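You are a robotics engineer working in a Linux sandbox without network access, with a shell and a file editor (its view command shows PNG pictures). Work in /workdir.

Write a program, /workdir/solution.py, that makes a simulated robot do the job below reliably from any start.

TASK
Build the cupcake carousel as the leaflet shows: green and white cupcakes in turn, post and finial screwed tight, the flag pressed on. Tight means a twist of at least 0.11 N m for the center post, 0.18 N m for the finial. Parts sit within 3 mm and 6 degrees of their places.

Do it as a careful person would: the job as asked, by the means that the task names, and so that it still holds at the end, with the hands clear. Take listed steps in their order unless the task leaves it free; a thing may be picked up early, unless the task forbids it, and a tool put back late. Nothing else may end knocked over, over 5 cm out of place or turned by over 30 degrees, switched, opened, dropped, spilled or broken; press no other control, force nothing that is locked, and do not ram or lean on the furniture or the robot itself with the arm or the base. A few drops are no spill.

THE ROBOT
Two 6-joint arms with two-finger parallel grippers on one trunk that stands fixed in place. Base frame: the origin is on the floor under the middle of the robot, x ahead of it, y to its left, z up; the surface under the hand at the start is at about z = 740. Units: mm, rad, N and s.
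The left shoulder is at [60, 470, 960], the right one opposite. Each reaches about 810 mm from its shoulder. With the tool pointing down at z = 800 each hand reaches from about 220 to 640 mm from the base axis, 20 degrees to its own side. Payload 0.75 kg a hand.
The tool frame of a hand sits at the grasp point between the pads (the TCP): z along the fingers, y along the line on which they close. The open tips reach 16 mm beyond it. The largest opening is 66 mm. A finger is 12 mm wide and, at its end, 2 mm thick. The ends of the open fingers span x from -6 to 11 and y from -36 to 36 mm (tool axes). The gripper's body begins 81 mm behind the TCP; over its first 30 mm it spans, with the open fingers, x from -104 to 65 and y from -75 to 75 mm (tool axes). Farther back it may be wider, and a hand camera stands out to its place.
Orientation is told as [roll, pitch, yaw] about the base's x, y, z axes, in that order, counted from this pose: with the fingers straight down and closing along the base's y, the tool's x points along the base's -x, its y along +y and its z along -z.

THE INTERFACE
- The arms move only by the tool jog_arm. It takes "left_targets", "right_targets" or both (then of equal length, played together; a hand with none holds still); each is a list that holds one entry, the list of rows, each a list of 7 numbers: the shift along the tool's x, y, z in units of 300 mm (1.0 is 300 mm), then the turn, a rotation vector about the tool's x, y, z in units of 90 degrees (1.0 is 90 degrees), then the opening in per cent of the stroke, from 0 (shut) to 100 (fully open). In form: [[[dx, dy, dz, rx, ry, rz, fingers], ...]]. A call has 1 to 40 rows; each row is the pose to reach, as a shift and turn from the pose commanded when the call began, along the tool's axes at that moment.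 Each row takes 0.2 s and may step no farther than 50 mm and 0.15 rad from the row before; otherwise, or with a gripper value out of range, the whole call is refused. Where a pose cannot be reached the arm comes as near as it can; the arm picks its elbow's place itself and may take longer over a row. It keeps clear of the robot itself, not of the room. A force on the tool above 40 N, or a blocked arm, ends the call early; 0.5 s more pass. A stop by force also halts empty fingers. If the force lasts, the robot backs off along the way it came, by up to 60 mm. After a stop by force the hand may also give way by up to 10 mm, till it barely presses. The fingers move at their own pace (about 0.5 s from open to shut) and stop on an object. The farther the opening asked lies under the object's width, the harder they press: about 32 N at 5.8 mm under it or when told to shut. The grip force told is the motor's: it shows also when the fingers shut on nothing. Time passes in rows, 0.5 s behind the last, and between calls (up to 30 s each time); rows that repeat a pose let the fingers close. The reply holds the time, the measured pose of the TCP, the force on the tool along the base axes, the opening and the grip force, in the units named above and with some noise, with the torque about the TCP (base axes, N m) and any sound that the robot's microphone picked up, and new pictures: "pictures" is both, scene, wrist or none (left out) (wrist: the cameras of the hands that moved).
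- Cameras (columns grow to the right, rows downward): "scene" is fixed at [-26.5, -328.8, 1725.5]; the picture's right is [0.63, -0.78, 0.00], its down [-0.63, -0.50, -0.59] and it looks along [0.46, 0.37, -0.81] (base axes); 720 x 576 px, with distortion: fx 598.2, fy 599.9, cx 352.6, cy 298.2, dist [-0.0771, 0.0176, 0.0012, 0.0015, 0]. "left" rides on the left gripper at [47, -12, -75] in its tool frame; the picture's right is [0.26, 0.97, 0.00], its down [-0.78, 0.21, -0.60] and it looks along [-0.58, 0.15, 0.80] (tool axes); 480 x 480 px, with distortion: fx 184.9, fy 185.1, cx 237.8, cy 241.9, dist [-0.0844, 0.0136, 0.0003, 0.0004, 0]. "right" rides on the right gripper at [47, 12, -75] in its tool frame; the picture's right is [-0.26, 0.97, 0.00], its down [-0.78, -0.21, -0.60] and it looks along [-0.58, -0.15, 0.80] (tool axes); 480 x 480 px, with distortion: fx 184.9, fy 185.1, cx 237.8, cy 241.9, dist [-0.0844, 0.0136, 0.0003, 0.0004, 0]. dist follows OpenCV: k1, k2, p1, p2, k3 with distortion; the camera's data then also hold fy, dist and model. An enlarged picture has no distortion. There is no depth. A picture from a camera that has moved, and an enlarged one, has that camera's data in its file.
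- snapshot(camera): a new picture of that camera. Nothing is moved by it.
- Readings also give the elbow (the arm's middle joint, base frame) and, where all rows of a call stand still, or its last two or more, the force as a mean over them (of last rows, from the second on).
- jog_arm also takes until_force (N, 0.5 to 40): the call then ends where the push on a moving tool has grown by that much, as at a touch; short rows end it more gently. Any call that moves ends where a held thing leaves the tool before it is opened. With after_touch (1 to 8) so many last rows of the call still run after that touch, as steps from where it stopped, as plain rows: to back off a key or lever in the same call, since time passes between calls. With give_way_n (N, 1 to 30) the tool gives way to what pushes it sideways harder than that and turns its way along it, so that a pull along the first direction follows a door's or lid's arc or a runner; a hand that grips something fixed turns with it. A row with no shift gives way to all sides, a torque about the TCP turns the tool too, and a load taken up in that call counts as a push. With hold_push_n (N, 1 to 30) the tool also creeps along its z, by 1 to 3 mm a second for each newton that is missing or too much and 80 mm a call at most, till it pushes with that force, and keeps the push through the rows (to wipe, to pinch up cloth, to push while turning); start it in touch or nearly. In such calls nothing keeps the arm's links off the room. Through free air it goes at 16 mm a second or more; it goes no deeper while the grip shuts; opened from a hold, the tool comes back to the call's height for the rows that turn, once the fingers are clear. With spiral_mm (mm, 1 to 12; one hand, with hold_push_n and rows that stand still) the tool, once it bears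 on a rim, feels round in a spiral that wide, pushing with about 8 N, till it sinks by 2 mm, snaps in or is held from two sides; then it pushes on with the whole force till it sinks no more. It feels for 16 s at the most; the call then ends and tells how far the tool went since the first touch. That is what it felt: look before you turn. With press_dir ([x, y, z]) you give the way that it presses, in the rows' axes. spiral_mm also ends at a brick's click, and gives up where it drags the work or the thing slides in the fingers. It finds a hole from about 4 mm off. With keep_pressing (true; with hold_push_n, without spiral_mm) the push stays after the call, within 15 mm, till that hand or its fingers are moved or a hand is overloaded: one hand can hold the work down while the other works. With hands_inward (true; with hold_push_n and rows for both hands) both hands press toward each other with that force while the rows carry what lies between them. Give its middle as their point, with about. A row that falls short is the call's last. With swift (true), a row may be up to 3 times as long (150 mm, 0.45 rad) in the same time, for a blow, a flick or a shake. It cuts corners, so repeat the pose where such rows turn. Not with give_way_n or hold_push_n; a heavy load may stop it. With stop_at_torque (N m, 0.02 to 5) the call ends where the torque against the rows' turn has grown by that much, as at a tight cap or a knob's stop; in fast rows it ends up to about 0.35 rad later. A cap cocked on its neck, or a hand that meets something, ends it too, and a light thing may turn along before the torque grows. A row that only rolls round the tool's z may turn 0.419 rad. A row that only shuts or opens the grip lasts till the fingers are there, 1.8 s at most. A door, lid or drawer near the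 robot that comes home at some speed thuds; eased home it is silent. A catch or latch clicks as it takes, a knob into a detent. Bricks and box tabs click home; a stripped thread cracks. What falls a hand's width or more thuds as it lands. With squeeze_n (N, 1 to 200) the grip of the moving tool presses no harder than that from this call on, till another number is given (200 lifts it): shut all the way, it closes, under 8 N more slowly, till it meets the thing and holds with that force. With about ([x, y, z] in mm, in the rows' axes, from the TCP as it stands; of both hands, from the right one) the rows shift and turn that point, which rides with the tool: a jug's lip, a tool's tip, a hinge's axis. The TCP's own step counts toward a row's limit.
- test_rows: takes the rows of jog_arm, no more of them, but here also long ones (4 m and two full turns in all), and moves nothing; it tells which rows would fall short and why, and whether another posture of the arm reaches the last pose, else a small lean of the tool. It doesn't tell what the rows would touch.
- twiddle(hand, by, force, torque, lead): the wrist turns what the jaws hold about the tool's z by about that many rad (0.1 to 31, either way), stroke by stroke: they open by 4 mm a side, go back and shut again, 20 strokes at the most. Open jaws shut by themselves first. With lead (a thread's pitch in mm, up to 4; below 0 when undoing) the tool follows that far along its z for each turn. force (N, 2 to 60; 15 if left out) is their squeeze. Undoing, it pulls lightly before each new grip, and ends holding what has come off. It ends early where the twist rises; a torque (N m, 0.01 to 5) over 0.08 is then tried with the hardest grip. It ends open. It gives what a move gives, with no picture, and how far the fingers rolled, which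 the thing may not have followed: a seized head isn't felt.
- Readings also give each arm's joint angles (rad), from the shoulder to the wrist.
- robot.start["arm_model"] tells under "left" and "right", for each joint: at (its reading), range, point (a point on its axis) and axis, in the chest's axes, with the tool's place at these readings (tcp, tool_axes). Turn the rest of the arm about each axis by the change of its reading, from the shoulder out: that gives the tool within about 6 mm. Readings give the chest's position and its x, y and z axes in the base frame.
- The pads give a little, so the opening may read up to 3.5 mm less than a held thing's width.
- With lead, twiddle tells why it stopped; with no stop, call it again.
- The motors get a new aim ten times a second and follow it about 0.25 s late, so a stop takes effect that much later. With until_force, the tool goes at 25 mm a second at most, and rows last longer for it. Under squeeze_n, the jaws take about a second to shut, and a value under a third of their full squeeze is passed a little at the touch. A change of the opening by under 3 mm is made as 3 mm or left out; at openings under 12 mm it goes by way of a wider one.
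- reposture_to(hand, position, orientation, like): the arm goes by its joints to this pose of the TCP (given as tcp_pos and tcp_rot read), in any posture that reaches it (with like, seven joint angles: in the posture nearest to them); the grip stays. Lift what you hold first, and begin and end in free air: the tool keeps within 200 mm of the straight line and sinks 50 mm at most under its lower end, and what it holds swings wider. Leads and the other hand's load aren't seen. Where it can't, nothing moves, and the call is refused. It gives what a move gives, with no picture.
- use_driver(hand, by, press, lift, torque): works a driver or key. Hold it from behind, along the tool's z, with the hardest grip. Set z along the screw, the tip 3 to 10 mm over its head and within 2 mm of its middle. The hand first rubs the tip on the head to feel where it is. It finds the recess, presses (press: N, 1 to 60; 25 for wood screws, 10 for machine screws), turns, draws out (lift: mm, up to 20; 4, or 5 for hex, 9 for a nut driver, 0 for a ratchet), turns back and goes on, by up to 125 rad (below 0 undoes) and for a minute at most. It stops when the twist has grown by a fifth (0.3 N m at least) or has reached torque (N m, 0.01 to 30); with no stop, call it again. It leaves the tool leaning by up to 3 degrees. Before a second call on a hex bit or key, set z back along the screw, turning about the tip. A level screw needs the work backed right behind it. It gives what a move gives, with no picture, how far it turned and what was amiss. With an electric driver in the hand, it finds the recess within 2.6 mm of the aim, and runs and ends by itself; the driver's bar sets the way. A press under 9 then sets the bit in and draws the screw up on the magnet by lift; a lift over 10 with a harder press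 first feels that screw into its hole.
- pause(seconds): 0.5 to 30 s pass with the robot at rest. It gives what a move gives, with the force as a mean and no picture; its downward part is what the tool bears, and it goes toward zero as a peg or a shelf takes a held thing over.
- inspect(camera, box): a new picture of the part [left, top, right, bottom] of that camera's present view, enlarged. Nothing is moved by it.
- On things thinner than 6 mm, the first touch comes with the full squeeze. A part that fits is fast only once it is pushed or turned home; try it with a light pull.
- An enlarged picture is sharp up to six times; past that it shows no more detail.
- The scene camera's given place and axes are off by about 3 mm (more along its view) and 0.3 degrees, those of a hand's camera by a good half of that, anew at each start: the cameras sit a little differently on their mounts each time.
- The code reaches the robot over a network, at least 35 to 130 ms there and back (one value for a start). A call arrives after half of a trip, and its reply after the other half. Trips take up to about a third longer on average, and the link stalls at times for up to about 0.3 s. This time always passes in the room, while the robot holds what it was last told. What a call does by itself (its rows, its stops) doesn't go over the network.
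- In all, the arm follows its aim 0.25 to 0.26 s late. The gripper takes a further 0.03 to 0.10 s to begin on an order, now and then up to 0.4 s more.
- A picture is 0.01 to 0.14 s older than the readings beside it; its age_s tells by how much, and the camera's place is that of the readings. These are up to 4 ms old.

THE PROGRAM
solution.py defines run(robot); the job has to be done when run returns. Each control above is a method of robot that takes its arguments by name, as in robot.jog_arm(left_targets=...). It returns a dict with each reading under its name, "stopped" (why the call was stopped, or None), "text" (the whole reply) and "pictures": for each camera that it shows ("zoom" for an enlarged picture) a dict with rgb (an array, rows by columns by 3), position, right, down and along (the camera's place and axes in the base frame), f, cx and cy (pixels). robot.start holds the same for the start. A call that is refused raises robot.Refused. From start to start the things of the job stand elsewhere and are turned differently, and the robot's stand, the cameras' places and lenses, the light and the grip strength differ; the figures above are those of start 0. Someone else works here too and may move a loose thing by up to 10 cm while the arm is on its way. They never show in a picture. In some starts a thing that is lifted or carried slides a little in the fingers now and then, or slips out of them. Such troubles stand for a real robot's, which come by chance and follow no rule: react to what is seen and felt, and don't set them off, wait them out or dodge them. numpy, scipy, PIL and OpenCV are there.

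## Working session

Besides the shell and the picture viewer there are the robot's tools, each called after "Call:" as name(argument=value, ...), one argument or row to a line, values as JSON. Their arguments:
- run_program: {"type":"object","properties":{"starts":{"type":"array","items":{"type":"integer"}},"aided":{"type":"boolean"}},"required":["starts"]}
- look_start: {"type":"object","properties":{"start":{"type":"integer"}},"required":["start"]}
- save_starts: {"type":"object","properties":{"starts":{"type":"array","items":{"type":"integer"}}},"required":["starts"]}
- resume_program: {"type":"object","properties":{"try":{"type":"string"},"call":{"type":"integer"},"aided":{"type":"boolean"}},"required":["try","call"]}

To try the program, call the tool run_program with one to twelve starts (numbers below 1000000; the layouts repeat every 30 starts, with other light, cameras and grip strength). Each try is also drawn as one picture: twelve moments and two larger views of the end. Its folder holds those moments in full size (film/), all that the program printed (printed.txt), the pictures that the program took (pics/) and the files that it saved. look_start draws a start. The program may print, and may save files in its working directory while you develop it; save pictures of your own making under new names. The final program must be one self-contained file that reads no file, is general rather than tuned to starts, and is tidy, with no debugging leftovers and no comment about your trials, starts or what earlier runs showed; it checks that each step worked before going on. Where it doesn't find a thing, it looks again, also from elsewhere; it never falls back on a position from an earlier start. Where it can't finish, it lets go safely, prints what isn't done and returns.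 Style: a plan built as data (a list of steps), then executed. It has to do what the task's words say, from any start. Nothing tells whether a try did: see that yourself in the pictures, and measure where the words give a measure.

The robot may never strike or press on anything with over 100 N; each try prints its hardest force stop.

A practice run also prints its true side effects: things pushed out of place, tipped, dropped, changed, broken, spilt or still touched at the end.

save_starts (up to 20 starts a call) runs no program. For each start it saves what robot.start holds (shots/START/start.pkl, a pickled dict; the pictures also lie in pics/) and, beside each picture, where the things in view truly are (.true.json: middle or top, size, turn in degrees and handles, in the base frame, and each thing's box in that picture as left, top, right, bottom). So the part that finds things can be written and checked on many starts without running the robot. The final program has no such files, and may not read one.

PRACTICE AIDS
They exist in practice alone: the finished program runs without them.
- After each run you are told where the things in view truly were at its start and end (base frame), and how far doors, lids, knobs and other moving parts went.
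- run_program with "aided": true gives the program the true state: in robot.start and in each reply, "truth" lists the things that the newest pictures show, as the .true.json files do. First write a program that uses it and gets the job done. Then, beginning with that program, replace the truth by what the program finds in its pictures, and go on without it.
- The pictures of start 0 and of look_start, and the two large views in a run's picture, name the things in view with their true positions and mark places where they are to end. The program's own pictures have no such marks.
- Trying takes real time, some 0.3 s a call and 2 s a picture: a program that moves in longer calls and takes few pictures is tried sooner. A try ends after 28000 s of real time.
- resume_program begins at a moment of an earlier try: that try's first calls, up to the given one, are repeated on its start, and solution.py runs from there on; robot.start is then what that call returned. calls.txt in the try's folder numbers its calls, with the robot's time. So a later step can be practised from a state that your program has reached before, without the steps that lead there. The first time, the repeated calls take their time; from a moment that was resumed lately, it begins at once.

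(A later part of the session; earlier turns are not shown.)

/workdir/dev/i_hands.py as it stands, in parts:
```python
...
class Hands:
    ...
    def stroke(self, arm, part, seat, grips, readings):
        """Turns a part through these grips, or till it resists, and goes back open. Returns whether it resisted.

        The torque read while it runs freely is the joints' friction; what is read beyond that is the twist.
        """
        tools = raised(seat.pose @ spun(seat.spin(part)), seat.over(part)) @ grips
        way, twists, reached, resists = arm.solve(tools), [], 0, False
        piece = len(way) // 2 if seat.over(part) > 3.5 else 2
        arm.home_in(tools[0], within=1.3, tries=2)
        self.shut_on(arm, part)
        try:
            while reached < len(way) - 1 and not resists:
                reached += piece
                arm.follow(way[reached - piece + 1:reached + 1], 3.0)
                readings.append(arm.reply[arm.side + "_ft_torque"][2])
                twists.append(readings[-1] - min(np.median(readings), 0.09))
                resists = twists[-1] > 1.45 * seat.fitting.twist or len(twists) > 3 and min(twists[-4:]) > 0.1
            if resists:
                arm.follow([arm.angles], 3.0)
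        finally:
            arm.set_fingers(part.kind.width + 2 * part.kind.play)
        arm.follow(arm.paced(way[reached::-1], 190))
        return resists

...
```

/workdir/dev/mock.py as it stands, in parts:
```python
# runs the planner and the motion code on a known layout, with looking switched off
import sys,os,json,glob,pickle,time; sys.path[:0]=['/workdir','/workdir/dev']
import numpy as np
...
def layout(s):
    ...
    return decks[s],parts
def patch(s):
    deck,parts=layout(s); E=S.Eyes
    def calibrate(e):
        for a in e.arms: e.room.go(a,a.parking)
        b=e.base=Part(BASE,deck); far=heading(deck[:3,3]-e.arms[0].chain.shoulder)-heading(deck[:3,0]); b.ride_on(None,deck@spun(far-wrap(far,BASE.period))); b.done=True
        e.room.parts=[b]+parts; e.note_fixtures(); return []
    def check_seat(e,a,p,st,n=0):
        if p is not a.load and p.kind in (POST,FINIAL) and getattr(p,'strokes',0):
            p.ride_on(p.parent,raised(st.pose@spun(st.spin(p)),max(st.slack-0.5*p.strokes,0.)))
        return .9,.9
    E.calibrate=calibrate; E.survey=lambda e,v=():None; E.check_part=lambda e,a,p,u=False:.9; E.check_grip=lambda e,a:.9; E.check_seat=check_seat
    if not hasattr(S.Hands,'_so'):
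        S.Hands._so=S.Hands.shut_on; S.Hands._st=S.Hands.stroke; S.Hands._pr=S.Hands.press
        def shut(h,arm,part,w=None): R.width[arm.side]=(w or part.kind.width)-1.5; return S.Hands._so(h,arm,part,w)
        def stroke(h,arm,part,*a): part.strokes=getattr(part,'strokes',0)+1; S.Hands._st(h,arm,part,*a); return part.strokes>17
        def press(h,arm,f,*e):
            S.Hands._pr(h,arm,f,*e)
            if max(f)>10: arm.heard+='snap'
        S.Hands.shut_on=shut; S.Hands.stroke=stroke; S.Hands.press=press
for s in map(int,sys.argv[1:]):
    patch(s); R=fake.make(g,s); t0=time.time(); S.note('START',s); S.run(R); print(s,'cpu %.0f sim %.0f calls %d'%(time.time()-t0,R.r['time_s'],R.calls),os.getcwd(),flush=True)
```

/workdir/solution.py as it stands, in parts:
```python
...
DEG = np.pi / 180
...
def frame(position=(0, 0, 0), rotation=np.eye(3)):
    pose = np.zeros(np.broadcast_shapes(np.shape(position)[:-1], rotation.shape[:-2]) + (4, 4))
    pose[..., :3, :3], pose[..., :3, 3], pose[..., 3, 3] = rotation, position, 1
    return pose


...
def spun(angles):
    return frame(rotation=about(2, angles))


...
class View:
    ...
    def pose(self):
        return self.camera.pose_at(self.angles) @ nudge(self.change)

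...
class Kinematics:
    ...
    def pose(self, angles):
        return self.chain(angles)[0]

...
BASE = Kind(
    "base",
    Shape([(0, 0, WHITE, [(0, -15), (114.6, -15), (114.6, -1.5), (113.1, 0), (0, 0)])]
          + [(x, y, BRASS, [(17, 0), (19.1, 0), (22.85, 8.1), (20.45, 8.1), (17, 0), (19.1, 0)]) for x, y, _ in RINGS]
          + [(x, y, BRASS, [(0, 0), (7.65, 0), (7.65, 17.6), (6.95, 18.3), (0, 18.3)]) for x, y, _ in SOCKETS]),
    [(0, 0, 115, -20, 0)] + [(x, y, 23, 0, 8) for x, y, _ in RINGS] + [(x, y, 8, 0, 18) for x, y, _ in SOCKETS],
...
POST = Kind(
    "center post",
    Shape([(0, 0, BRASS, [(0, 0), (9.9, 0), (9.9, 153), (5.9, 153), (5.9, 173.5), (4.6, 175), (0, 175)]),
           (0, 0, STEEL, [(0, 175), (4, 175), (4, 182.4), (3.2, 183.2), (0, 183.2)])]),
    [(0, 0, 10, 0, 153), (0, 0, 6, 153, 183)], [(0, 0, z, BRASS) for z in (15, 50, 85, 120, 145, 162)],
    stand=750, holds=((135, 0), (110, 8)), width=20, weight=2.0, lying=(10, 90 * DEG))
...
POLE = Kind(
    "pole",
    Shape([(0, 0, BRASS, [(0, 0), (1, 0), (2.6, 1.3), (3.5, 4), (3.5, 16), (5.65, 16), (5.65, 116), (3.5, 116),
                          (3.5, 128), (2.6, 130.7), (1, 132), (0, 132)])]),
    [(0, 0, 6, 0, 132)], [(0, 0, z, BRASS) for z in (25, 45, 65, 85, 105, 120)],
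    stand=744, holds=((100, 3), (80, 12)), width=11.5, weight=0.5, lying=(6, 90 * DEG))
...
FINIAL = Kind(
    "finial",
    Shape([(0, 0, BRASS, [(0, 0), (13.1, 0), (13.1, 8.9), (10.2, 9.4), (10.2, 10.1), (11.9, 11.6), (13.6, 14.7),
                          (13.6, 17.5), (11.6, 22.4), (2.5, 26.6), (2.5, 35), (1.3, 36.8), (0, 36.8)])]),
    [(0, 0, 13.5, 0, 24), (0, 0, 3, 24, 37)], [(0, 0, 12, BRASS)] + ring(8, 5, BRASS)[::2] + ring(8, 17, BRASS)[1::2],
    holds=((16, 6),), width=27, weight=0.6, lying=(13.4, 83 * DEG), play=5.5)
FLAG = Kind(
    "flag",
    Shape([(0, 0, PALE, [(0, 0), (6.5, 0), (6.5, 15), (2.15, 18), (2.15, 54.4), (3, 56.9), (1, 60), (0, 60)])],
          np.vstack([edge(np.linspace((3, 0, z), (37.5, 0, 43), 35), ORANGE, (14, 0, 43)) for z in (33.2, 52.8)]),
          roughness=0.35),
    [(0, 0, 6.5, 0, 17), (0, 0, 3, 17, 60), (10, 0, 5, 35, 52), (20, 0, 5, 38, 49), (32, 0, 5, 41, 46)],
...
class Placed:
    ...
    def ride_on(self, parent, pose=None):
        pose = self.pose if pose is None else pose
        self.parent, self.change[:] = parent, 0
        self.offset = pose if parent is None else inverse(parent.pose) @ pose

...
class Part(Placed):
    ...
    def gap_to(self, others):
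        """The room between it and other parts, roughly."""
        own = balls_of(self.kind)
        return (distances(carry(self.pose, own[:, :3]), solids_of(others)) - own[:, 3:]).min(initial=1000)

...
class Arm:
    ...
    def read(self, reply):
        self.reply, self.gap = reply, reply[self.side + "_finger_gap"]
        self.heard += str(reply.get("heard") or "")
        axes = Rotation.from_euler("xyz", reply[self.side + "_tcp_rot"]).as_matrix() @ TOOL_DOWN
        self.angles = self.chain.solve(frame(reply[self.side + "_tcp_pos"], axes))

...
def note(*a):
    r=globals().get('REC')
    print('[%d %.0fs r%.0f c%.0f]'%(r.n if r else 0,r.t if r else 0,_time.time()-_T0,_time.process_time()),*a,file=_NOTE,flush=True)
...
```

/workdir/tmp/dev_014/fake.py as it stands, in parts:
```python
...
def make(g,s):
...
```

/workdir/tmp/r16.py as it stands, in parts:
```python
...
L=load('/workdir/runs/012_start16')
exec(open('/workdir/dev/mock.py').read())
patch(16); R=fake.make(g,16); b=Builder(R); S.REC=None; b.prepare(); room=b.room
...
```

```bash
cd /workdir && sed -i 's/twists\[-1\] > 1.45 \* seat/twists[-1] > 1.55 * seat/' dev/i_hands.py && python3 - <<'EOF'
s=open('/workdir/dev/mock.py').read()
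s=s.replace("sys.path[:0]=['/workdir','/workdir/dev']","sys.path[:0]=[os.environ.get('SOL','/workdir'),'/workdir/dev']")
s=s.replace("def patch(s):\n    deck,parts=layout(s); E=S.Eyes","""def shaken(seed):
    # a seen layout with everything moved about, keeping the gaps that the real ones have
    r=np.random.default_rng(seed); deck,parts=layout(seed%20); base=Part(BASE,deck)
    groups=[[p for p in parts if p.kind is POLE],[p for p in parts if p.kind in (POST,FLAG)]]+[[p] for p in parts if p.kind not in (POLE,POST,FLAG)]
    for G in groups:
        for _ in range(30):
            far=60 if G[0].kind.soft or G[0].kind is FINIAL else 25; mid=np.mean([p.pose[:3,3] for p in G],0)*[1,1,0]
            M=frame(mid+[*r.uniform(-far,far,2),0])@spun(r.uniform(-1,1)*(8*DEG if len(G)>1 else np.pi))@frame(-mid)
            new=[Part(p.kind,M@p.pose) for p in G]; rest=[base]+[p for p in parts if p not in G]
            ok=all(p.gap_to([q for q in rest if q.kind is not POLE])>20 and p.gap_to([q for q in rest if q.kind is POLE] or rest)>38 and 270<p.pose[0,3]<765 and p.pose[1,3]<640 for p in new)
            if ok:
                for p,q in zip(G,new): p.ride_on(None,q.pose)
                break
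    return deck,parts
def patch(s):
    deck,parts=layout(s) if s<20 else shaken(s); E=S.Eyes""")
s=s.replace("R=fake.make(g,s);","R=fake.make(g,s%20);")
open('/workdir/dev/mock.py','w').write(s)
EOF
cat > tmp/bg.sh <<'EOF'
#!/bin/bash
# bg.sh from to : mock runs on shaken layouts, in the background
rm -rf /workdir/tmp/bg; mkdir -p /workdir/tmp/bg; cp /workdir/solution.py /workdir/tmp/bg/; cd /workdir
for s in $(seq $1 $2); do SOL=/workdir/tmp/bg OMP_NUM_THREADS=1 nice timeout 600 python3 dev/mock.py $s > tmp/bg/$s.txt 2>&1; d=$(tail -n1 tmp/bg/$s.txt | sed "s/.* //"); cp $d/note.txt tmp/bg/note$s.txt; case $d in /workdir/tmp/w*) rm -rf $d;; esac; done
EOF
chmod +x tmp/bg.sh; ./build.sh x_watch x_log x_hook x7; mkdir -p tmp/dev_015; cp dev/*.py tmp/dev_015/; (setsid nohup tmp/bg.sh 100 139 >/dev/null 2>&1 &); sleep 70; cat tmp/bg/100.txt
```

```text
2141 solution.py
cat: tmp/bg/100.txt: No such file or directory
```

```bash
cd /workdir; ls; ls dev tmp | head -120; pgrep -fa bg.sh; ls tmp/bg 2>/dev/null | head; cat tmp/bg.sh; cat tmp/mk.sh; cat build.sh
```

```text
__pycache__
build.sh
dev
note.txt
old
pics
runs
shots
solution.py
start0
tmp
tools_show.py
dev:
a_geom.py
b_vision.py
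c_kin.py
d_parts.py
dbg.py
e_find.py
f_arm.py
fake.py
g_plan.py
h_eyes.py
i_hands.py
j_job.py
mock.py
mont.py
x1.py
x2.py
x3.py
x4.py
x5.py
x6.py
x7.py
x8.py
x_hook.py
x_lib.py
x_lib2.py
x_log.py
x_watch.py

tmp:
a.jpg
b.jpg
b1.py
bg.sh
c.sh
cal.pkl
cal.py
cal2.py
cams.py
col.py
ctx.sh
decks.pkl
det.py
dev_011
dev_012
dev_013
dev_014
dev_015
e1.py
e2.py
e3.py
e4.py
e5.py
e6.py
e7.py
e8.py
ed.py
fb.py
fin.py
forces.py
fr.py
g.py
hang.py
j.py
j2.py
j3.py
kp.py
leaf.py
lg.py
m0.jpg
m12.jpg
m18.jpg
m6.jpg
mk.sh
mk0.txt
mk1.txt
mk10.txt
mk11.txt
mk12.txt
mk13.txt
mk14.txt
mk15.txt
mk16.txt
mk17.txt
mk18.txt
mk19.txt
mk2.txt
mk3.txt
mk4.txt
mk5.txt
mk6.txt
mk7.txt
mk8.txt
mk9.txt
mknote0.txt
mknote1.txt
mknote13.txt
mknote16.txt
mknote18.txt
mknote19.txt
mknote2.txt
mknote3.txt
mknote4.txt
mknote5.txt
mknote7.txt
mknote9.txt
n.sh
near.py
o1
o2
o3.py
o4.py
o5.py
off
off.py
off2.py
pr.py
r1.txt
r16.py
r2.txt
#!/bin/bash
# bg.sh from to : mock runs on shaken layouts, in the background
rm -rf /workdir/tmp/bg; mkdir -p /workdir/tmp/bg; cp /workdir/solution.py /workdir/tmp/bg/; cd /workdir
for s in $(seq $1 $2); do SOL=/workdir/tmp/bg OMP_NUM_THREADS=1 nice timeout 600 python3 dev/mock.py $s > tmp/bg/$s.txt 2>&1; d=$(tail -n1 tmp/bg/$s.txt | sed "s/.* //"); cp $d/note.txt tmp/bg/note$s.txt; case $d in /workdir/tmp/w*) rm -rf $d;; esac; done
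#!/bin/bash
cd /workdir; rm -rf tmp/w[0-9]*; ./build.sh x_watch x_log x_hook x7 >/dev/null
printf '%s\n' "$@" | xargs -P2 -I{} sh -c 'timeout 270 python3 dev/mock.py {} > tmp/mk{}.txt 2>&1; d=$(tail -n1 tmp/mk{}.txt | sed "s/.* //"); cp $d/note.txt tmp/mknote{}.txt'
for s in "$@"; do tail -n1 tmp/mk$s.txt | cut -c1-40; grep -E "PRINT|Trace|Error|draw_rack" tmp/mknote$s.txt | grep -v "is built" | cut -c1-150 | head -${H:-6}; done
#!/bin/bash
# usage: build.sh [dev pieces...]
cd /workdir; cat dev/[a-w]_*.py > solution.py; for f in "$@"; do cat dev/$f.py >> solution.py; done; python3 -m py_compile solution.py && wc -l solution.py
```

```bash
cd /workdir; ls -la tmp/bg.sh; ls -la tmp/bg; nproc; cat dev/x7.py; cat dev/x_watch.py; cat dev/x_hook.py | head -60
```

```text
-rwxr-xr-x 1 agent agent 437 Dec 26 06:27 tmp/bg.sh
2

_run=run
_print=print
def print(*a,**k): _print(*a,**k) if k else note("PRINT",*a)
_binit=Builder.__init__
def _init(s,robot): _binit(s,robot); globals()['ARMS']=s.room.arms; globals()['B']=s
Builder.__init__=_init
def run(robot):
    watchdog(WATCH); robot=Rec(robot)
    try: _run(robot)
    except BaseException: note(_tb.format_exc()); _print('crash')
    _print('steps done',len(B.built),'t',robot.t); note('end')
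WATCH=4800
import os as _os, signal as _signal, threading as _threading
def watchdog(seconds):
    def ring(*_): raise KeyboardInterrupt('watchdog')
    _signal.signal(_signal.SIGALRM, ring); _signal.alarm(int(seconds))
    t=_threading.Timer(seconds+90, lambda: _os._exit(3)); t.daemon=True; t.start()

# ---- dev only: hooks
LAST={}
def _draw(outlines,h=300):
    v=outlines[0].view; im=(v.rgb[...,::-1]*(0.7+0.3*v.open[...,None])).astype(np.uint8).copy()
    for o in outlines:
        for p,m,w,s in zip(o.pixels,o.misses,o.weight,o.noise):
            cv2.circle(im,tuple(int(x) for x in p*16),16,(0,0,255) if w<0.3 else (255,0,0) if abs(m)<2*s else (0,255,255),-1,cv2.LINE_AA,4)
    return cv2.resize(im,(im.shape[1]*480//im.shape[0],480),interpolation=cv2.INTER_AREA)
_fit=fit
def fit(views,parts,*a,**k):
    O=_fit(views,parts,*a,**k)
    if len(views)<=3:
        sc=agreement(O[:,0])
        if sc>=LAST.get('best',-1) or len(parts)>1: LAST.update(best=sc,O=O)
    return O
def _fmt(x):
    if isinstance(x,Arm): return x.side
    if isinstance(x,Part): return x.kind.name
    if isinstance(x,Kind): return x.name
    if callable(x): return ''
    if isinstance(x,Step): return x.kind.name+str(PLAN.index(x))
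    if isinstance(x,Seat): return 'seat%s'%(x.pose[:3,3].round())
    if isinstance(x,np.ndarray) and x.shape==(4,4): return 'T%s lean%.0f'%(x[:3,3].round(1),np.arccos(-x[2,2])/DEG*np.sign(-x[2,0]))
    if isinstance(x,tuple): return '('+' '.join(_fmt(y) for y in x)+')'
    if isinstance(x,(float,np.floating)): return '%.2f'%x
    if isinstance(x,list): return '[%d]'%len(x) if not x or not isinstance(x[0],float) else str(np.round(x,2))
    if isinstance(x,np.ndarray) and x.ndim==3: return '%dx'%len(x)+_fmt(x[0])
    return str(x)
def hook(cls,name,after=None,pic=False,quiet=False,before=False):
    f=getattr(cls,name); static=isinstance(cls.__dict__[name],staticmethod)
    def g(self,*a,**k):
        if pic: LAST.clear()
        if before: note('>>',name,*[_fmt(x) for x in a])
        try: r=f(*a,**k) if static else f(self,*a,**k)
        except Trouble as e: note(name,*[_fmt(x) for x in a],'RAISES',e); raise
        if not quiet: note(name,*[_fmt(x) for x in a],'->',_fmt(r),after(self,*a) if after else '')
        if pic and 'O' in LAST: cv2.imwrite('v%04d_%s.jpg'%(REC.n,name[6:]),np.hstack([_draw(o) for o in LAST['O']]),[cv2.IMWRITE_JPEG_QUALITY,85]); LAST.clear()
        return r
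    setattr(cls,name,g)
def _rel(seat,part): 
    return 'off%s tilt%s'%((part.pose[:3,3]-seat.pose[:3,3]).round(1),(part.pose[:2,2]/DEG).round(1))
def _truth(part):
    m=carry(part.pose,part.kind.shape.middle); t=min(REC.truth or [dict(centre=[0,0,0],name='')],key=lambda t:length(m-t['centre']))
    return 'mid%s true %s%s'%(m.round(1),t['name'][-6:],(t['centre']-m).round())
def _grip(arm):
    c=change_of(inverse(arm.pose)@arm.grip.pose); return 'grip%s%s gap%.1f'%(c[:3].round(1),(c[3:]/DEG).round(1),arm.gap)
SEAT=[None]
hook(Eyes,'check_part',lambda s,a,p,u=0:_truth(p)+' slant%.0f'%(slant(p.pose)/DEG),True)
hook(Eyes,'check_grip',lambda s,a:_grip(a),True)
hook(Eyes,'check_seat',lambda s,a,p,st,n=0:_rel(st,p)+' '+_grip(a)+' trim%s base%s '%((a.trim*[1,1,1,57,57,57]).round(1),s.base.pose[:2,3].round(1))+_truth(p),True)
hook(Eyes,'take_stock',lambda s,v:[(p.kind.name[:3],*p.pose[:2,3].round().astype(int).tolist()) for p in s.room.parts])
hook(Eyes,'calibrate',lambda s:s.base.pose[:3,3]); hook(Room,'choose'); hook(Room,'placing'); hook(Room,'go',quiet=True)
hook(Hands,'best_press'); hook(Eyes,'post_watcher',quiet=True); hook(Hands,'shut_on',quiet=False,after=lambda s,a,p,w=0:'gap %.1f force %.1f'%(a.gap,a.reply[a.side+'_finger_force'])); hook(Hands,'press',lambda s,a,f,e=0:(_rel(SEAT[0],a.load) if a.load else 'tcp%s gap%.1f'%(a.pose[:3,3].round(1),a.gap))+' push%.0f F%s %s'%(a.push,a.reply[a.side+'_wrist_force'],a.heard[-60:]))
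hook(Arm,'send',quiet=True); hook(Arm,'home_in'); hook(Hands,'put',quiet=True); hook(Hands,'best_stroke'); hook(Hands,'draw_rack',before=True); hook(Eyes,'look_closely')
hook(Builder,'attempt',before=True,quiet=True); hook(Builder,'mend',before=True,quiet=True); hook(Eyes,'survey',before=True)
_line=Arm.line_to
def line_to(self,*poses,**k):
    r=_line(self,*poses,**k)
    if self.load and SEAT[0] and length(self.load.pose[:2,3]-SEAT[0].pose[:2,3])<15:ls: cannot access 'tmp/bg': No such file or directory
```

```bash
cd /workdir; sed -n '/def shaken/,/^$/p' dev/mock.py | head -50; tail -25 dev/mock.py; mkdir -p tmp/bg; cp solution.py tmp/bg/; time SOL=/workdir/tmp/bg OMP_NUM_THREADS=1 timeout 400 python3 dev/mock.py 100 | tail -5
```

```text
def shaken(seed):
    # a seen layout with everything moved about, keeping the gaps that the real ones have
    r=np.random.default_rng(seed); deck,parts=layout(seed%20); base=Part(BASE,deck)
    groups=[[p for p in parts if p.kind is POLE],[p for p in parts if p.kind in (POST,FLAG)]]+[[p] for p in parts if p.kind not in (POLE,POST,FLAG)]
    for G in groups:
        for _ in range(30):
            far=60 if G[0].kind.soft or G[0].kind is FINIAL else 25; mid=np.mean([p.pose[:3,3] for p in G],0)*[1,1,0]
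            M=frame(mid+[*r.uniform(-far,far,2),0])@spun(r.uniform(-1,1)*(8*DEG if len(G)>1 else np.pi))@frame(-mid)
            new=[Part(p.kind,M@p.pose) for p in G]; rest=[base]+[p for p in parts if p not in G]
            ok=all(p.gap_to([q for q in rest if q.kind is not POLE])>20 and p.gap_to([q for q in rest if q.kind is POLE] or rest)>38 and 270<p.pose[0,3]<765 and p.pose[1,3]<640 for p in new)
            if ok:
                for p,q in zip(G,new): p.ride_on(None,q.pose)
                break
    return deck,parts
def patch(s):
    deck,parts=layout(s) if s<20 else shaken(s); E=S.Eyes
    def calibrate(e):
        for a in e.arms: e.room.go(a,a.parking)
        b=e.base=Part(BASE,deck); far=heading(deck[:3,3]-e.arms[0].chain.shoulder)-heading(deck[:3,0]); b.ride_on(None,deck@spun(far-wrap(far,BASE.period))); b.done=True
        e.room.parts=[b]+parts; e.note_fixtures(); return []
    def check_seat(e,a,p,st,n=0):
        if p is not a.load and p.kind in (POST,FINIAL) and getattr(p,'strokes',0):
            p.ride_on(p.parent,raised(st.pose@spun(st.spin(p)),max(st.slack-0.5*p.strokes,0.)))
        return .9,.9
    E.calibrate=calibrate; E.survey=lambda e,v=():None; E.check_part=lambda e,a,p,u=False:.9; E.check_grip=lambda e,a:.9; E.check_seat=check_seat
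    if not hasattr(S.Hands,'_so'):
        S.Hands._so=S.Hands.shut_on; S.Hands._st=S.Hands.stroke; S.Hands._pr=S.Hands.press
        def shut(h,arm,part,w=None): R.width[arm.side]=(w or part.kind.width)-1.5; return S.Hands._so(h,arm,part,w)
        def stroke(h,arm,part,*a): part.strokes=getattr(part,'strokes',0)+1; S.Hands._st(h,arm,part,*a); return part.strokes>17
        def press(h,arm,f,*e):
            S.Hands._pr(h,arm,f,*e)
            if max(f)>10: arm.heard+='snap'
        S.Hands.shut_on=shut; S.Hands.stroke=stroke; S.Hands.press=press
for s in map(int,sys.argv[1:]):
    patch(s); R=fake.make(g,s%20); t0=time.time(); S.note('START',s); S.run(R); print(s,'cpu %.0f sim %.0f calls %d'%(time.time()-t0,R.r['time_s'],R.calls),os.getcwd(),flush=True)
            if ok:
                for p,q in zip(G,new): p.ride_on(None,q.pose)
                break
    return deck,parts
def patch(s):
    deck,parts=layout(s) if s<20 else shaken(s); E=S.Eyes
    def calibrate(e):
        for a in e.arms: e.room.go(a,a.parking)
        b=e.base=Part(BASE,deck); far=heading(deck[:3,3]-e.arms[0].chain.shoulder)-heading(deck[:3,0]); b.ride_on(None,deck@spun(far-wrap(far,BASE.period))); b.done=True
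        e.room.parts=[b]+parts; e.note_fixtures(); return []
    def check_seat(e,a,p,st,n=0):
        if p is not a.load and p.kind in (POST,FINIAL) and getattr(p,'strokes',0):
            p.ride_on(p.parent,raised(st.pose@spun(st.spin(p)),max(st.slack-0.5*p.strokes,0.)))
        return .9,.9
    E.calibrate=calibrate; E.survey=lambda e,v=():None; E.check_part=lambda e,a,p,u=False:.9; E.check_grip=lambda e,a:.9; E.check_seat=check_seat
    if not hasattr(S.Hands,'_so'):
        S.Hands._so=S.Hands.shut_on; S.Hands._st=S.Hands.stroke; S.Hands._pr=S.Hands.press
        def shut(h,arm,part,w=None): R.width[arm.side]=(w or part.kind.width)-1.5; return S.Hands._so(h,arm,part,w)
        def stroke(h,arm,part,*a): part.strokes=getattr(part,'strokes',0)+1; S.Hands._st(h,arm,part,*a); return part.strokes>17
        def press(h,arm,f,*e):
            S.Hands._pr(h,arm,f,*e)
            if max(f)>10: arm.heard+='snap'
        S.Hands.shut_on=shut; S.Hands.stroke=stroke; S.Hands.press=press
for s in map(int,sys.argv[1:]):
    patch(s); R=fake.make(g,s%20); t0=time.time(); S.note('START',s); S.run(R); print(s,'cpu %.0f sim %.0f calls %d'%(time.time()-t0,R.r['time_s'],R.calls),os.getcwd(),flush=True)
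steps done 17 t 1371.4000000000017
100 cpu 48 sim 1371 calls 706 /workdir/tmp/w10731
real	0m48.308s
user	0m47.256s
sys	0m0.708s
```

```bash
cd /workdir; cat dev/a_geom.py dev/b_vision.py
```

```text
import collections
import contextlib
import functools
import itertools
from dataclasses import dataclass

import cv2
import numpy as np
from scipy.sparse.csgraph import dijkstra
from scipy.spatial import ConvexHull
from scipy.spatial.transform import Rotation

# ---------------------------------------------------------------- geometry (mm and rad; poses are 4 x 4)

X, Y, Z = np.eye(3)
DEG = np.pi / 180
TOOL_DOWN = np.diag([-1.0, 1.0, -1.0])
inverse = np.linalg.inv


def length(vectors):
    return np.linalg.norm(vectors, axis=-1)


def unit(vectors):
    return vectors / length(vectors)[..., None]


def turn(vector):
    return cv2.Rodrigues(np.asarray(vector, float))[0]


def about(axis, angles):
    """Rotations about the x, y or z axis (0, 1 or 2)."""
    i, j = (axis + 1) % 3, (axis + 2) % 3
    rotations = np.zeros(np.shape(angles) + (3, 3))
    rotations[..., axis, axis] = 1
    rotations[..., i, i] = rotations[..., j, j] = np.cos(angles)
    rotations[..., j, i], rotations[..., i, j] = np.sin(angles), -np.sin(angles)
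    return rotations


def frame(position=(0, 0, 0), rotation=np.eye(3)):
    pose = np.zeros(np.broadcast_shapes(np.shape(position)[:-1], rotation.shape[:-2]) + (4, 4))
    pose[..., :3, :3], pose[..., :3, 3], pose[..., 3, 3] = rotation, position, 1
    return pose


def carry(poses, points):
    """Points given in a pose's axes, in the axes that the pose is given in."""
    origin = poses[..., None, :3, 3] if poses.ndim > 2 else poses[:3, 3]
    return np.asarray(points, float) @ np.swapaxes(poses[..., :3, :3], -1, -2) + origin


def nudge(change):
    """The pose made of a shift (first three numbers) and a turn (last three)."""
    return frame(change[:3], turn(change[3:]))


def change_of(pose):
    return np.r_[pose[:3, 3], Rotation.from_matrix(pose[:3, :3]).as_rotvec()]


def raised(pose, height):
    return frame(np.multiply.outer(height, Z)) @ pose


def spun(angles):
    return frame(rotation=about(2, angles))


def heading(vectors):
    return np.arctan2(vectors[..., 1], vectors[..., 0])


def level(angles):
    return about(2, angles)[..., 0]


def wrap(angle, period=2 * np.pi):
    return (angle + period / 2) % period - period / 2


def slant(pose):
    """The angle between a part's axis and the vertical."""
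    return np.arccos(np.clip(pose[2, 2], -1, 1))


def swing(start, end):
    """The shortest rotation that takes one direction into another."""
    axis = np.cross(start, end)
    return turn(axis / max(length(axis), 1e-12) * np.arctan2(length(axis), start @ end))


def tool_axes(bearing, lean):
    """Fingers pointing down and leaning towards a bearing; they close along a level line."""
    return about(2, bearing) @ about(1, -lean) @ TOOL_DOWN


def blend(start, end, count):
    """Evenly spaced poses after start, up to end."""
    change = change_of(inverse(start) @ end)
    return np.array([start @ nudge(change * share) for share in np.arange(1, count + 1) / count])


# ---------------------------------------------------------------- pictures and outlines

BRASS, WHITE, PALE, GREEN, STEEL, HOLE, CAKE, DARK, ORANGE, WOOD, MIRROR, NOTHING = range(12)


class Shape:
    """Turned pieces (x, y, material, [(radius, height), ...]) and marks drawn on them, true to so many mm."""

    def __init__(self, pieces, marks=np.zeros((0, 10)), roughness=0.25):
        faces, rims = [], []
        for x, y, material, profile in pieces:
            profile = np.array(profile, float)
            steps = np.diff(profile, axis=0)
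            normals = unit(np.c_[steps[:, 1], -steps[:, 0]])
            for (r0, z0), (r1, z1) in zip(profile, profile[1:]):
                faces.append((x, y, r0, z0, r1, z1 + 0.01 * (z1 == z0), material))
            for k in range(1, len(profile) - 1):
                rims.append((x, y, *profile[k], *normals[k - 1], *normals[k], material))
        self.faces, self.rims, self.marks, self.roughness = np.array(faces), np.array(rims), marks, roughness
        r0, z0, r1, z1 = self.faces.T[2:6]
        self.middle = Z * np.average((z0 + z1) / 2, weights=(z1 - z0) * (r0 * r0 + r0 * r1 + r1 * r1))
        self.radius, self.wide = np.hypot(r0.max(), np.abs(z0 - self.middle[2]).max()), r0.max() > 50

    def cast(self, eye, rays):
        """Distance and material of the first surface along each unit ray."""
        x, y, r0, z0, r1, z1, material = self.faces.T
        slope = (r1 - r0) / (z1 - z0)
        ex, ey, er = eye[0] - x, eye[1] - y, r0 + slope * (eye[2] - z0)
        dx, dy, dz = rays.T[:, :, None]
        a = dx * dx + dy * dy - (slope * dz) ** 2
        b = dx * ex + dy * ey - slope * dz * er
        square = b * b - a * (ex * ex + ey * ey - er * er)
        root = np.sqrt(np.maximum(square, 0))
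        nearest = np.full(a.shape, np.inf)
        for distance in ((-b - root) / a, (-b + root) / a):
            z = eye[2] + distance * dz
            hit = (square > 0) & (distance > 0) & ((z - z0) * (z - z1) <= 0)
            nearest = np.where(hit, np.minimum(nearest, distance), nearest)
        distance = nearest.min(1)
        return distance, np.where(np.isfinite(distance), material[nearest.argmin(1)], NOTHING)

    def outline(self, eye, spacing):
        """Rows of point, tangent, outward direction and material along the silhouette, so many rad apart."""
        def spread(table, spans, middles, least):
            counts = np.clip(np.round(spans / (spacing * length(middles - eye))), least, 150).astype(int)
            owner = np.repeat(np.arange(len(table)), counts)
            return table[owner].T, (np.arange(len(owner)) - (np.cumsum(counts) - counts)[owner] + 0.5) / counts[owner]

        walls = self.faces[self.faces[:, 5] > self.faces[:, 3]]
        (x, y, r0, z0, r1, z1, material), share = spread(walls, length(walls[:, 4:6] - walls[:, 2:4]),
                                                         walls[:, [0, 1, 3]], 0)
        axis = np.c_[x, y, z0]
        cosine = (r0 + (eye[2] - z0) * (r1 - r0) / (z1 - z0)) / length((eye - axis)[:, :2])
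        rows = [self.marks[::max(1, int(spacing * length(eye)))]]
        for side in (-1, 1):
            out = level(heading(eye - axis) + side * np.arccos(np.clip(cosine, -1, 1)))
            up = out * (r1 - r0)[:, None] + np.outer(z1 - z0, Z)
            normal = out * (z1 - z0)[:, None] - np.outer(r1 - r0, Z)
            rows.append(np.c_[axis + out * r0[:, None] + up * share[:, None], unit(up), unit(normal),
                              material][np.abs(cosine) < 1])
        (x, y, r, z, out0, up0, out1, up1, material), share = spread(self.rims, 2 * np.pi * self.rims[:, 2],
                                                                     self.rims[:, [0, 1, 3]], 8)
        out = level(2 * np.pi * share)
        points = np.c_[x, y, z] + out * r[:, None]
        below, above = out * out0[:, None] + np.outer(up0, Z), out * out1[:, None] + np.outer(up1, Z)
        seen = ((eye - points) * below).sum(1) * ((eye - points) * above).sum(1) < 0
        rows = np.vstack(rows + [np.c_[points, np.cross(Z, out), unit(below + above), material][seen]])
        return rows[rows[:, 9] != MIRROR]


def ramp(values, low, high):
    return np.clip((values - low) / (high - low), 0, 1)


class View:
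    """A picture, its camera model, and maps of how much each pixel looks like a material."""

    def __init__(self, picture, camera):
        self.camera, self.angles, self.change = camera, camera.arm.angles if camera.arm else None, np.zeros(6)
        self.focal = np.array([picture["f"], picture.get("fy", picture["f"])])
        self.centre = np.array([picture["cx"], picture["cy"]])
        self.distortion = np.array(picture.get("dist", np.zeros(5)), float)
        self.size = np.array(picture["rgb"].shape[1::-1])
        self.rgb = cv2.GaussianBlur(np.uint8(picture["rgb"]), (0, 0), 0.8)
        self.open = np.pad(np.ones(self.size[::-1] - 8, np.uint8), 4)
        self.maps, self.screens = {}, []

    @property
    def pose(self):
        return self.camera.pose_at(self.angles) @ nudge(self.change)

    def freedom(self, shift, tilt):
        """How far its pose may be off, as an unknown of a fit."""
        return self.change, [shift] * 3 + [tilt] * 3

    def map(self, material, absolute=False):
        """In thousandths: a map that falls across a material's edge or, if absolute, is 1 on it and else 0."""
        if (material, absolute) not in self.maps:
            red, green, blue = cv2.split(np.log(self.rgb / np.float32(self.camera.tint) + 4))
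            warm, leafy, yellow = red - blue, green - red, green - blue
            hue = np.abs(warm) + np.abs(leafy)
            falling = {
                BRASS: lambda: np.minimum(warm, 1.8) + 0.5 * np.minimum(leafy + 0.3, 0),
                WHITE: lambda: 0.7 * blue - 0.6 * hue,
                PALE: lambda: 0.7 * blue - 0.6 * hue - 1.2 * np.maximum(hue - 0.5, 0),
                GREEN: lambda: 1.2 * np.clip(leafy, -0.1, 0.9),
                STEEL: lambda: -np.abs(warm),
                HOLE: lambda: -0.7 * green,
                CAKE: lambda: 0.6 * green + yellow,
                DARK: lambda: -0.7 * green,
                ORANGE: lambda: 0.5 * warm - leafy,
            }
            showing = {
                BRASS: lambda: ramp(yellow, 0.45, 0.75) * ramp(leafy, 0.15, 0) * ramp(leafy, -0.9, -0.65),
                WHITE: lambda: ramp(hue, 0.45, 0.25) * ramp(green, 4.4, 4.8),
                GREEN: lambda: ramp(leafy, 0.2, 0.5),
                ORANGE: lambda: ramp(leafy, -0.45, -0.7) * ramp(warm, 0.9, 1.3),
                WOOD: lambda: ramp(warm, 0.2, 0.35) * ramp(leafy, -0.05, -0.15) * ramp(yellow, 0.7, 0.5),
            }
            self.maps[material, absolute] = np.int16(1000 * (showing if absolute else falling)[material]())
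        return self.maps[material, absolute]

    def pixels(self, points):
        """Pixels of points given in the camera's own axes."""
        flat = np.clip(points[..., :2] / np.maximum(points[..., 2:], 1.0), -9, 9)
        if self.distortion.any():
            k1, k2, p1, p2, _ = self.distortion
            x, y = flat[..., 0], flat[..., 1]
            r2 = x * x + y * y
            gain = 1 + k1 * r2 + k2 * r2 * r2
            flat = np.stack([x * gain + 2 * p1 * x * y + p2 * (r2 + 2 * x * x),
                             y * gain + p1 * (r2 + 2 * y * y) + 2 * p2 * x * y], -1)
        return flat * self.focal + self.centre

    def project(self, points):
        return self.pixels(carry(inverse(self.pose), points))

    def sharpness(self, point):
        """Pixels for each mm at a point; 0 if it is hidden."""
        return self.sees(self.project([point]))[0] * self.focal[0] / length(point - self.pose[:3, 3])

    def mask(self, body, image=None):
        """Leaves out the pixels in which the hull of these points shows."""
        local = carry(inverse(self.pose), body)
        local = local[local[:, 2] > 6]
        if len(local) > 2:
            flat = local[:, :2] / local[:, 2:]
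            flat /= np.maximum(length(flat) / 4, 1)[:, None]
            hull = cv2.convexHull(np.float32(flat))[:, 0]
            border = np.linspace(hull, np.roll(hull, -1, 0), 6, axis=1).reshape(-1, 2)
            outline = np.int32(self.pixels(100 * np.c_[border, np.ones(len(border))]))
            cv2.fillPoly(self.open if image is None else image, [outline], 0)

    def screen(self, body):
        """Notes that the hull of these points hides what lies behind it."""
        self.mask(body)
        self.screens.append(ConvexHull(carry(inverse(self.pose), body)).equations)

    def shows(self, points):
        """Whether points, given in the camera's own axes, are in the picture and behind no screen."""
        pixels = self.pixels(points)
        shown = (points[:, 2] > 8) & ((pixels > 4) & (pixels < self.size - 4)).all(1)
        doubtful = np.flatnonzero(shown & ~self.sees(pixels))
        for planes in self.screens if len(doubtful) else ():
            rates = points[doubtful] @ planes[:, :3].T
            crossings = -planes[:, 3] / rates
            shown[doubtful] &= np.where(rates < 0, crossings, 0).max(1) > np.where(rates > 0, crossings, 1).min(1)
        return shown

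    def sees(self, pixels, image=None):
        column, row = np.clip(pixels, 0, self.size - 1).astype(int).T
        return (self.open if image is None else image)[row, column].T > 0

    @staticmethod
    def sample(image, pixels):
        count = pixels.size // 2
        grid = np.resize(np.float32(pixels), (count // 1000 + 1, 1000, 2))
        values = cv2.remap(image, grid, None, cv2.INTER_LINEAR, borderMode=cv2.BORDER_REPLICATE)
        return np.float32(values.reshape(-1, *image.shape[2:])[:count].reshape(pixels.shape[:-1] + image.shape[2:]))


class Outline:
    """The edges that a shape should show in a view, and where the picture has them."""

    def __init__(self, view, shape, pose, others=()):
        self.view = view
        eye = inverse(pose)[:3, 3]
        rows = shape.outline(eye, (6 if shape.wide else 4) / view.focal[0])
        rows = rows[view.shows(carry(pose, rows[:, :3]))]
        rays = rows[:, :3] - eye
        across = unit(np.cross(rays, rows[:, 3:6]))
        facing = (across * rows[:, 6:9]).sum(1)
        across *= np.sign(facing)[:, None]
        scale, keep = view.focal[0] / length(rays), np.abs(facing) > 0.25
        for gap in (1.0, 3.5):
            beside = unit(rays + across * (gap / scale)[:, None]) @ pose[:3, :3].T
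            for other, other_pose in [(shape, pose), *others]:
                middle = carry(other_pose, other.middle)
                near = np.flatnonzero(keep & (length(np.cross(beside, middle)) < other.radius))
                if len(near):
                    back = inverse(other_pose)
                    depth, material = other.cast(back[:3, 3], beside[near] @ back[:3, :3].T)
                    keep[near] = (material != rows[near, 9]) & (depth > length(rays[near]) - 3 * gap / scale[near] - 1.5)
        self.points, self.material, self.scale = rows[keep, :3], rows[keep, 9].astype(int), scale[keep]
        self.pixels = view.pixels(carry(pose, self.points))
        motion = np.stack([view.pixels(carry(pose, self.points + 0.01 * axis)) - self.pixels for axis in (X, Y, Z)], 1)
        self.normals = unit(np.einsum("na,nab->nb", rows[keep, 3:6], motion))[:, ::-1] * [1, -1]
        self.normals *= np.sign(np.einsum("na,nab,nb->n", across[keep], motion, self.normals))[:, None]
        gradient = np.einsum("nab,nb->na", motion, self.normals) / 0.01
        self.jacobian = np.c_[gradient, np.cross(self.points, gradient)]
        self.noise = np.hypot(0.7, shape.roughness * self.scale)
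        self.misses = self.weight = np.zeros(len(self.points))
        self.reach = 3

    def search(self, millimetres):
        """Looks for each edge that near to where it should be."""
        if not len(self.points):
            return
        view = self.view
        self.reach = reach = int(np.clip(millimetres * np.median(self.scale), 3, 40))
        offsets = np.arange(-reach - 4, reach + 5.0)
        lines = self.pixels[:, None] + offsets[:, None] * self.normals[:, None]
        strips = np.array([lines + side * self.normals[:, None, ::-1] * [1, -1] for side in (-1.5, 0, 1.5)])
        looks = np.zeros(strips.shape[1:3])
        for material in np.unique(self.material):
            own = self.material == material
            looks[own] = view.sample(view.map(material), strips[:, own]).mean(0) / 1000
        inside = (looks[:, 2:-6] + looks[:, 3:-5]) / 2
        drop = inside - (looks[:, 5:-3] + looks[:, 6:-2]) / 2
        drop = np.where(self.material[:, None] == PALE, np.maximum(drop, -0.7 * drop) * ramp(inside, 2.0, 2.4), drop)
        best = (np.minimum(drop, 0.4 + 0.3 * drop) * np.exp(-0.5 * (offsets[4:-4] / (reach + 1.0)) ** 2)).argmax(1)
        rows = np.arange(len(best))
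        near = view.sample(view.rgb, strips[:, rows[:, None], best[:, None] + np.arange(1, 8)]).mean(0)
        outer, contrast = near[:, -1] / view.camera.tint, (near[:, 0] - near[:, -1]) / view.camera.tint
        share = ((near / view.camera.tint - outer[:, None]) * contrast[:, None]).sum(2) / ((contrast ** 2).sum(1)[:, None] + 1)
        self.misses = -offsets[best + 4] - np.clip(np.clip(share, 0, 1).sum(1) - 3.5, -1.5, 1.5)
        on_robot = (outer.max(1) < 62) & (outer.max(1) + 6 < 1.3 * (outer.min(1) + 6)) & view.sees(self.pixels)
        self.weight = ramp(drop[rows, best], 0.08, 0.28) * ~on_robot

    def matched(self):
        return float((self.weight * (np.abs(self.misses) < 2 * self.noise)).sum())

    def best_slide(self, reach):
        """The shift in the picture, of so many pixels at most, that fits the edges best."""
        step = max(1.0, reach / 14)
        grid = np.arange(-reach, reach + 0.1, step)
        slides = np.array(list(itertools.product(grid, grid)))
        total = -1e-3 * length(slides)
        for material in np.unique(self.material):
            own = np.flatnonzero(self.material == material)
            looks = cv2.GaussianBlur(self.view.map(material), (0, 0), 0.6 * step)
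            pixels, gap = self.pixels[own] + slides[:, None], (1.5 + 0.6 * step) * self.normals[own]
            drop = self.view.sample(looks, pixels - gap) - self.view.sample(looks, pixels + gap)
            total += np.clip(drop / 1000, -0.3, 0.5).sum(1)
        return slides[total.argmax()]


def fit(views, parts, unknowns, reaches, others=()):
    """Lays the parts' outlines on the views' edges by changing the unknowns in place.

    An unknown is a vector that the poses depend on, with its likely size. The outlines are searched within each
    reach (mm) in turn. Returns them, by view and part.
    """
    sizes = np.concatenate([size for _, size in unknowns]).astype(float)
    free = np.flatnonzero(sizes)
    values = np.concatenate([vector for vector, _ in unknowns])

    def poses_at(values, things):
        for (vector, _), piece in zip(unknowns, np.split(values, np.cumsum([len(v) for v, _ in unknowns]))):
            vector[:] = piece
        return inverse([view.pose for view in views])[:, None] @ np.array([thing.pose @ thing.squash for thing in things])

    def effect(index):
        step = back @ poses_at(values + 1e-3 * sizes * (np.arange(len(sizes)) == index), parts)
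        return 1e3 * step[..., [0, 1, 2, 2, 0, 1], [3, 3, 3, 1, 2, 0]]

    back = inverse(poses_at(values, parts))
    effects = np.stack([effect(index) for index in free], -1)
    things = list(parts) + [other for other in others if other not in parts]
    for reach in reaches:
        outlines = np.empty((len(views), len(parts)), object)
        for row, poses in enumerate(poses_at(values, things)):
            placed = [(thing.kind.shape, pose) for thing, pose in zip(things, poses)]
            for column in range(len(parts)):
                outline = outlines[row, column] = Outline(views[row], *placed[column],
                                                          placed[:column] + placed[column + 1:])
                outline.search(reach)
        for strictness in (1, 2, 4):
            curvature, slope, jacobians = np.eye(len(free)), values[free] / sizes[free], []
            for outline, effect_on in zip(outlines.flat, effects.reshape(-1, 6, len(free))):
                tolerance = np.maximum(outline.reach / strictness, 1.2 * outline.noise)
                weight = outline.weight / (1 + (outline.misses / tolerance) ** 2) ** 2
                weight /= np.maximum(outline.noise, outline.reach / 4) ** 2 * (1 + outline.weight.sum() / 40)
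                jacobians.append(outline.jacobian @ effect_on)
                curvature += (jacobians[-1].T * weight) @ jacobians[-1]
                slope += (jacobians[-1].T * weight) @ outline.misses
            step = -np.linalg.solve(curvature, slope)
            values[free] += step * sizes[free]
            for outline, jacobian in zip(outlines.flat, jacobians):
                outline.misses = outline.misses + jacobian @ step
    poses_at(values, parts)
    return outlines


def agreement(outlines):
    """The share of the outlines' points that lie on edges of the pictures."""
    return sum(outline.matched() for outline in outlines) / (sum(len(outline.points) for outline in outlines) + 12)
```

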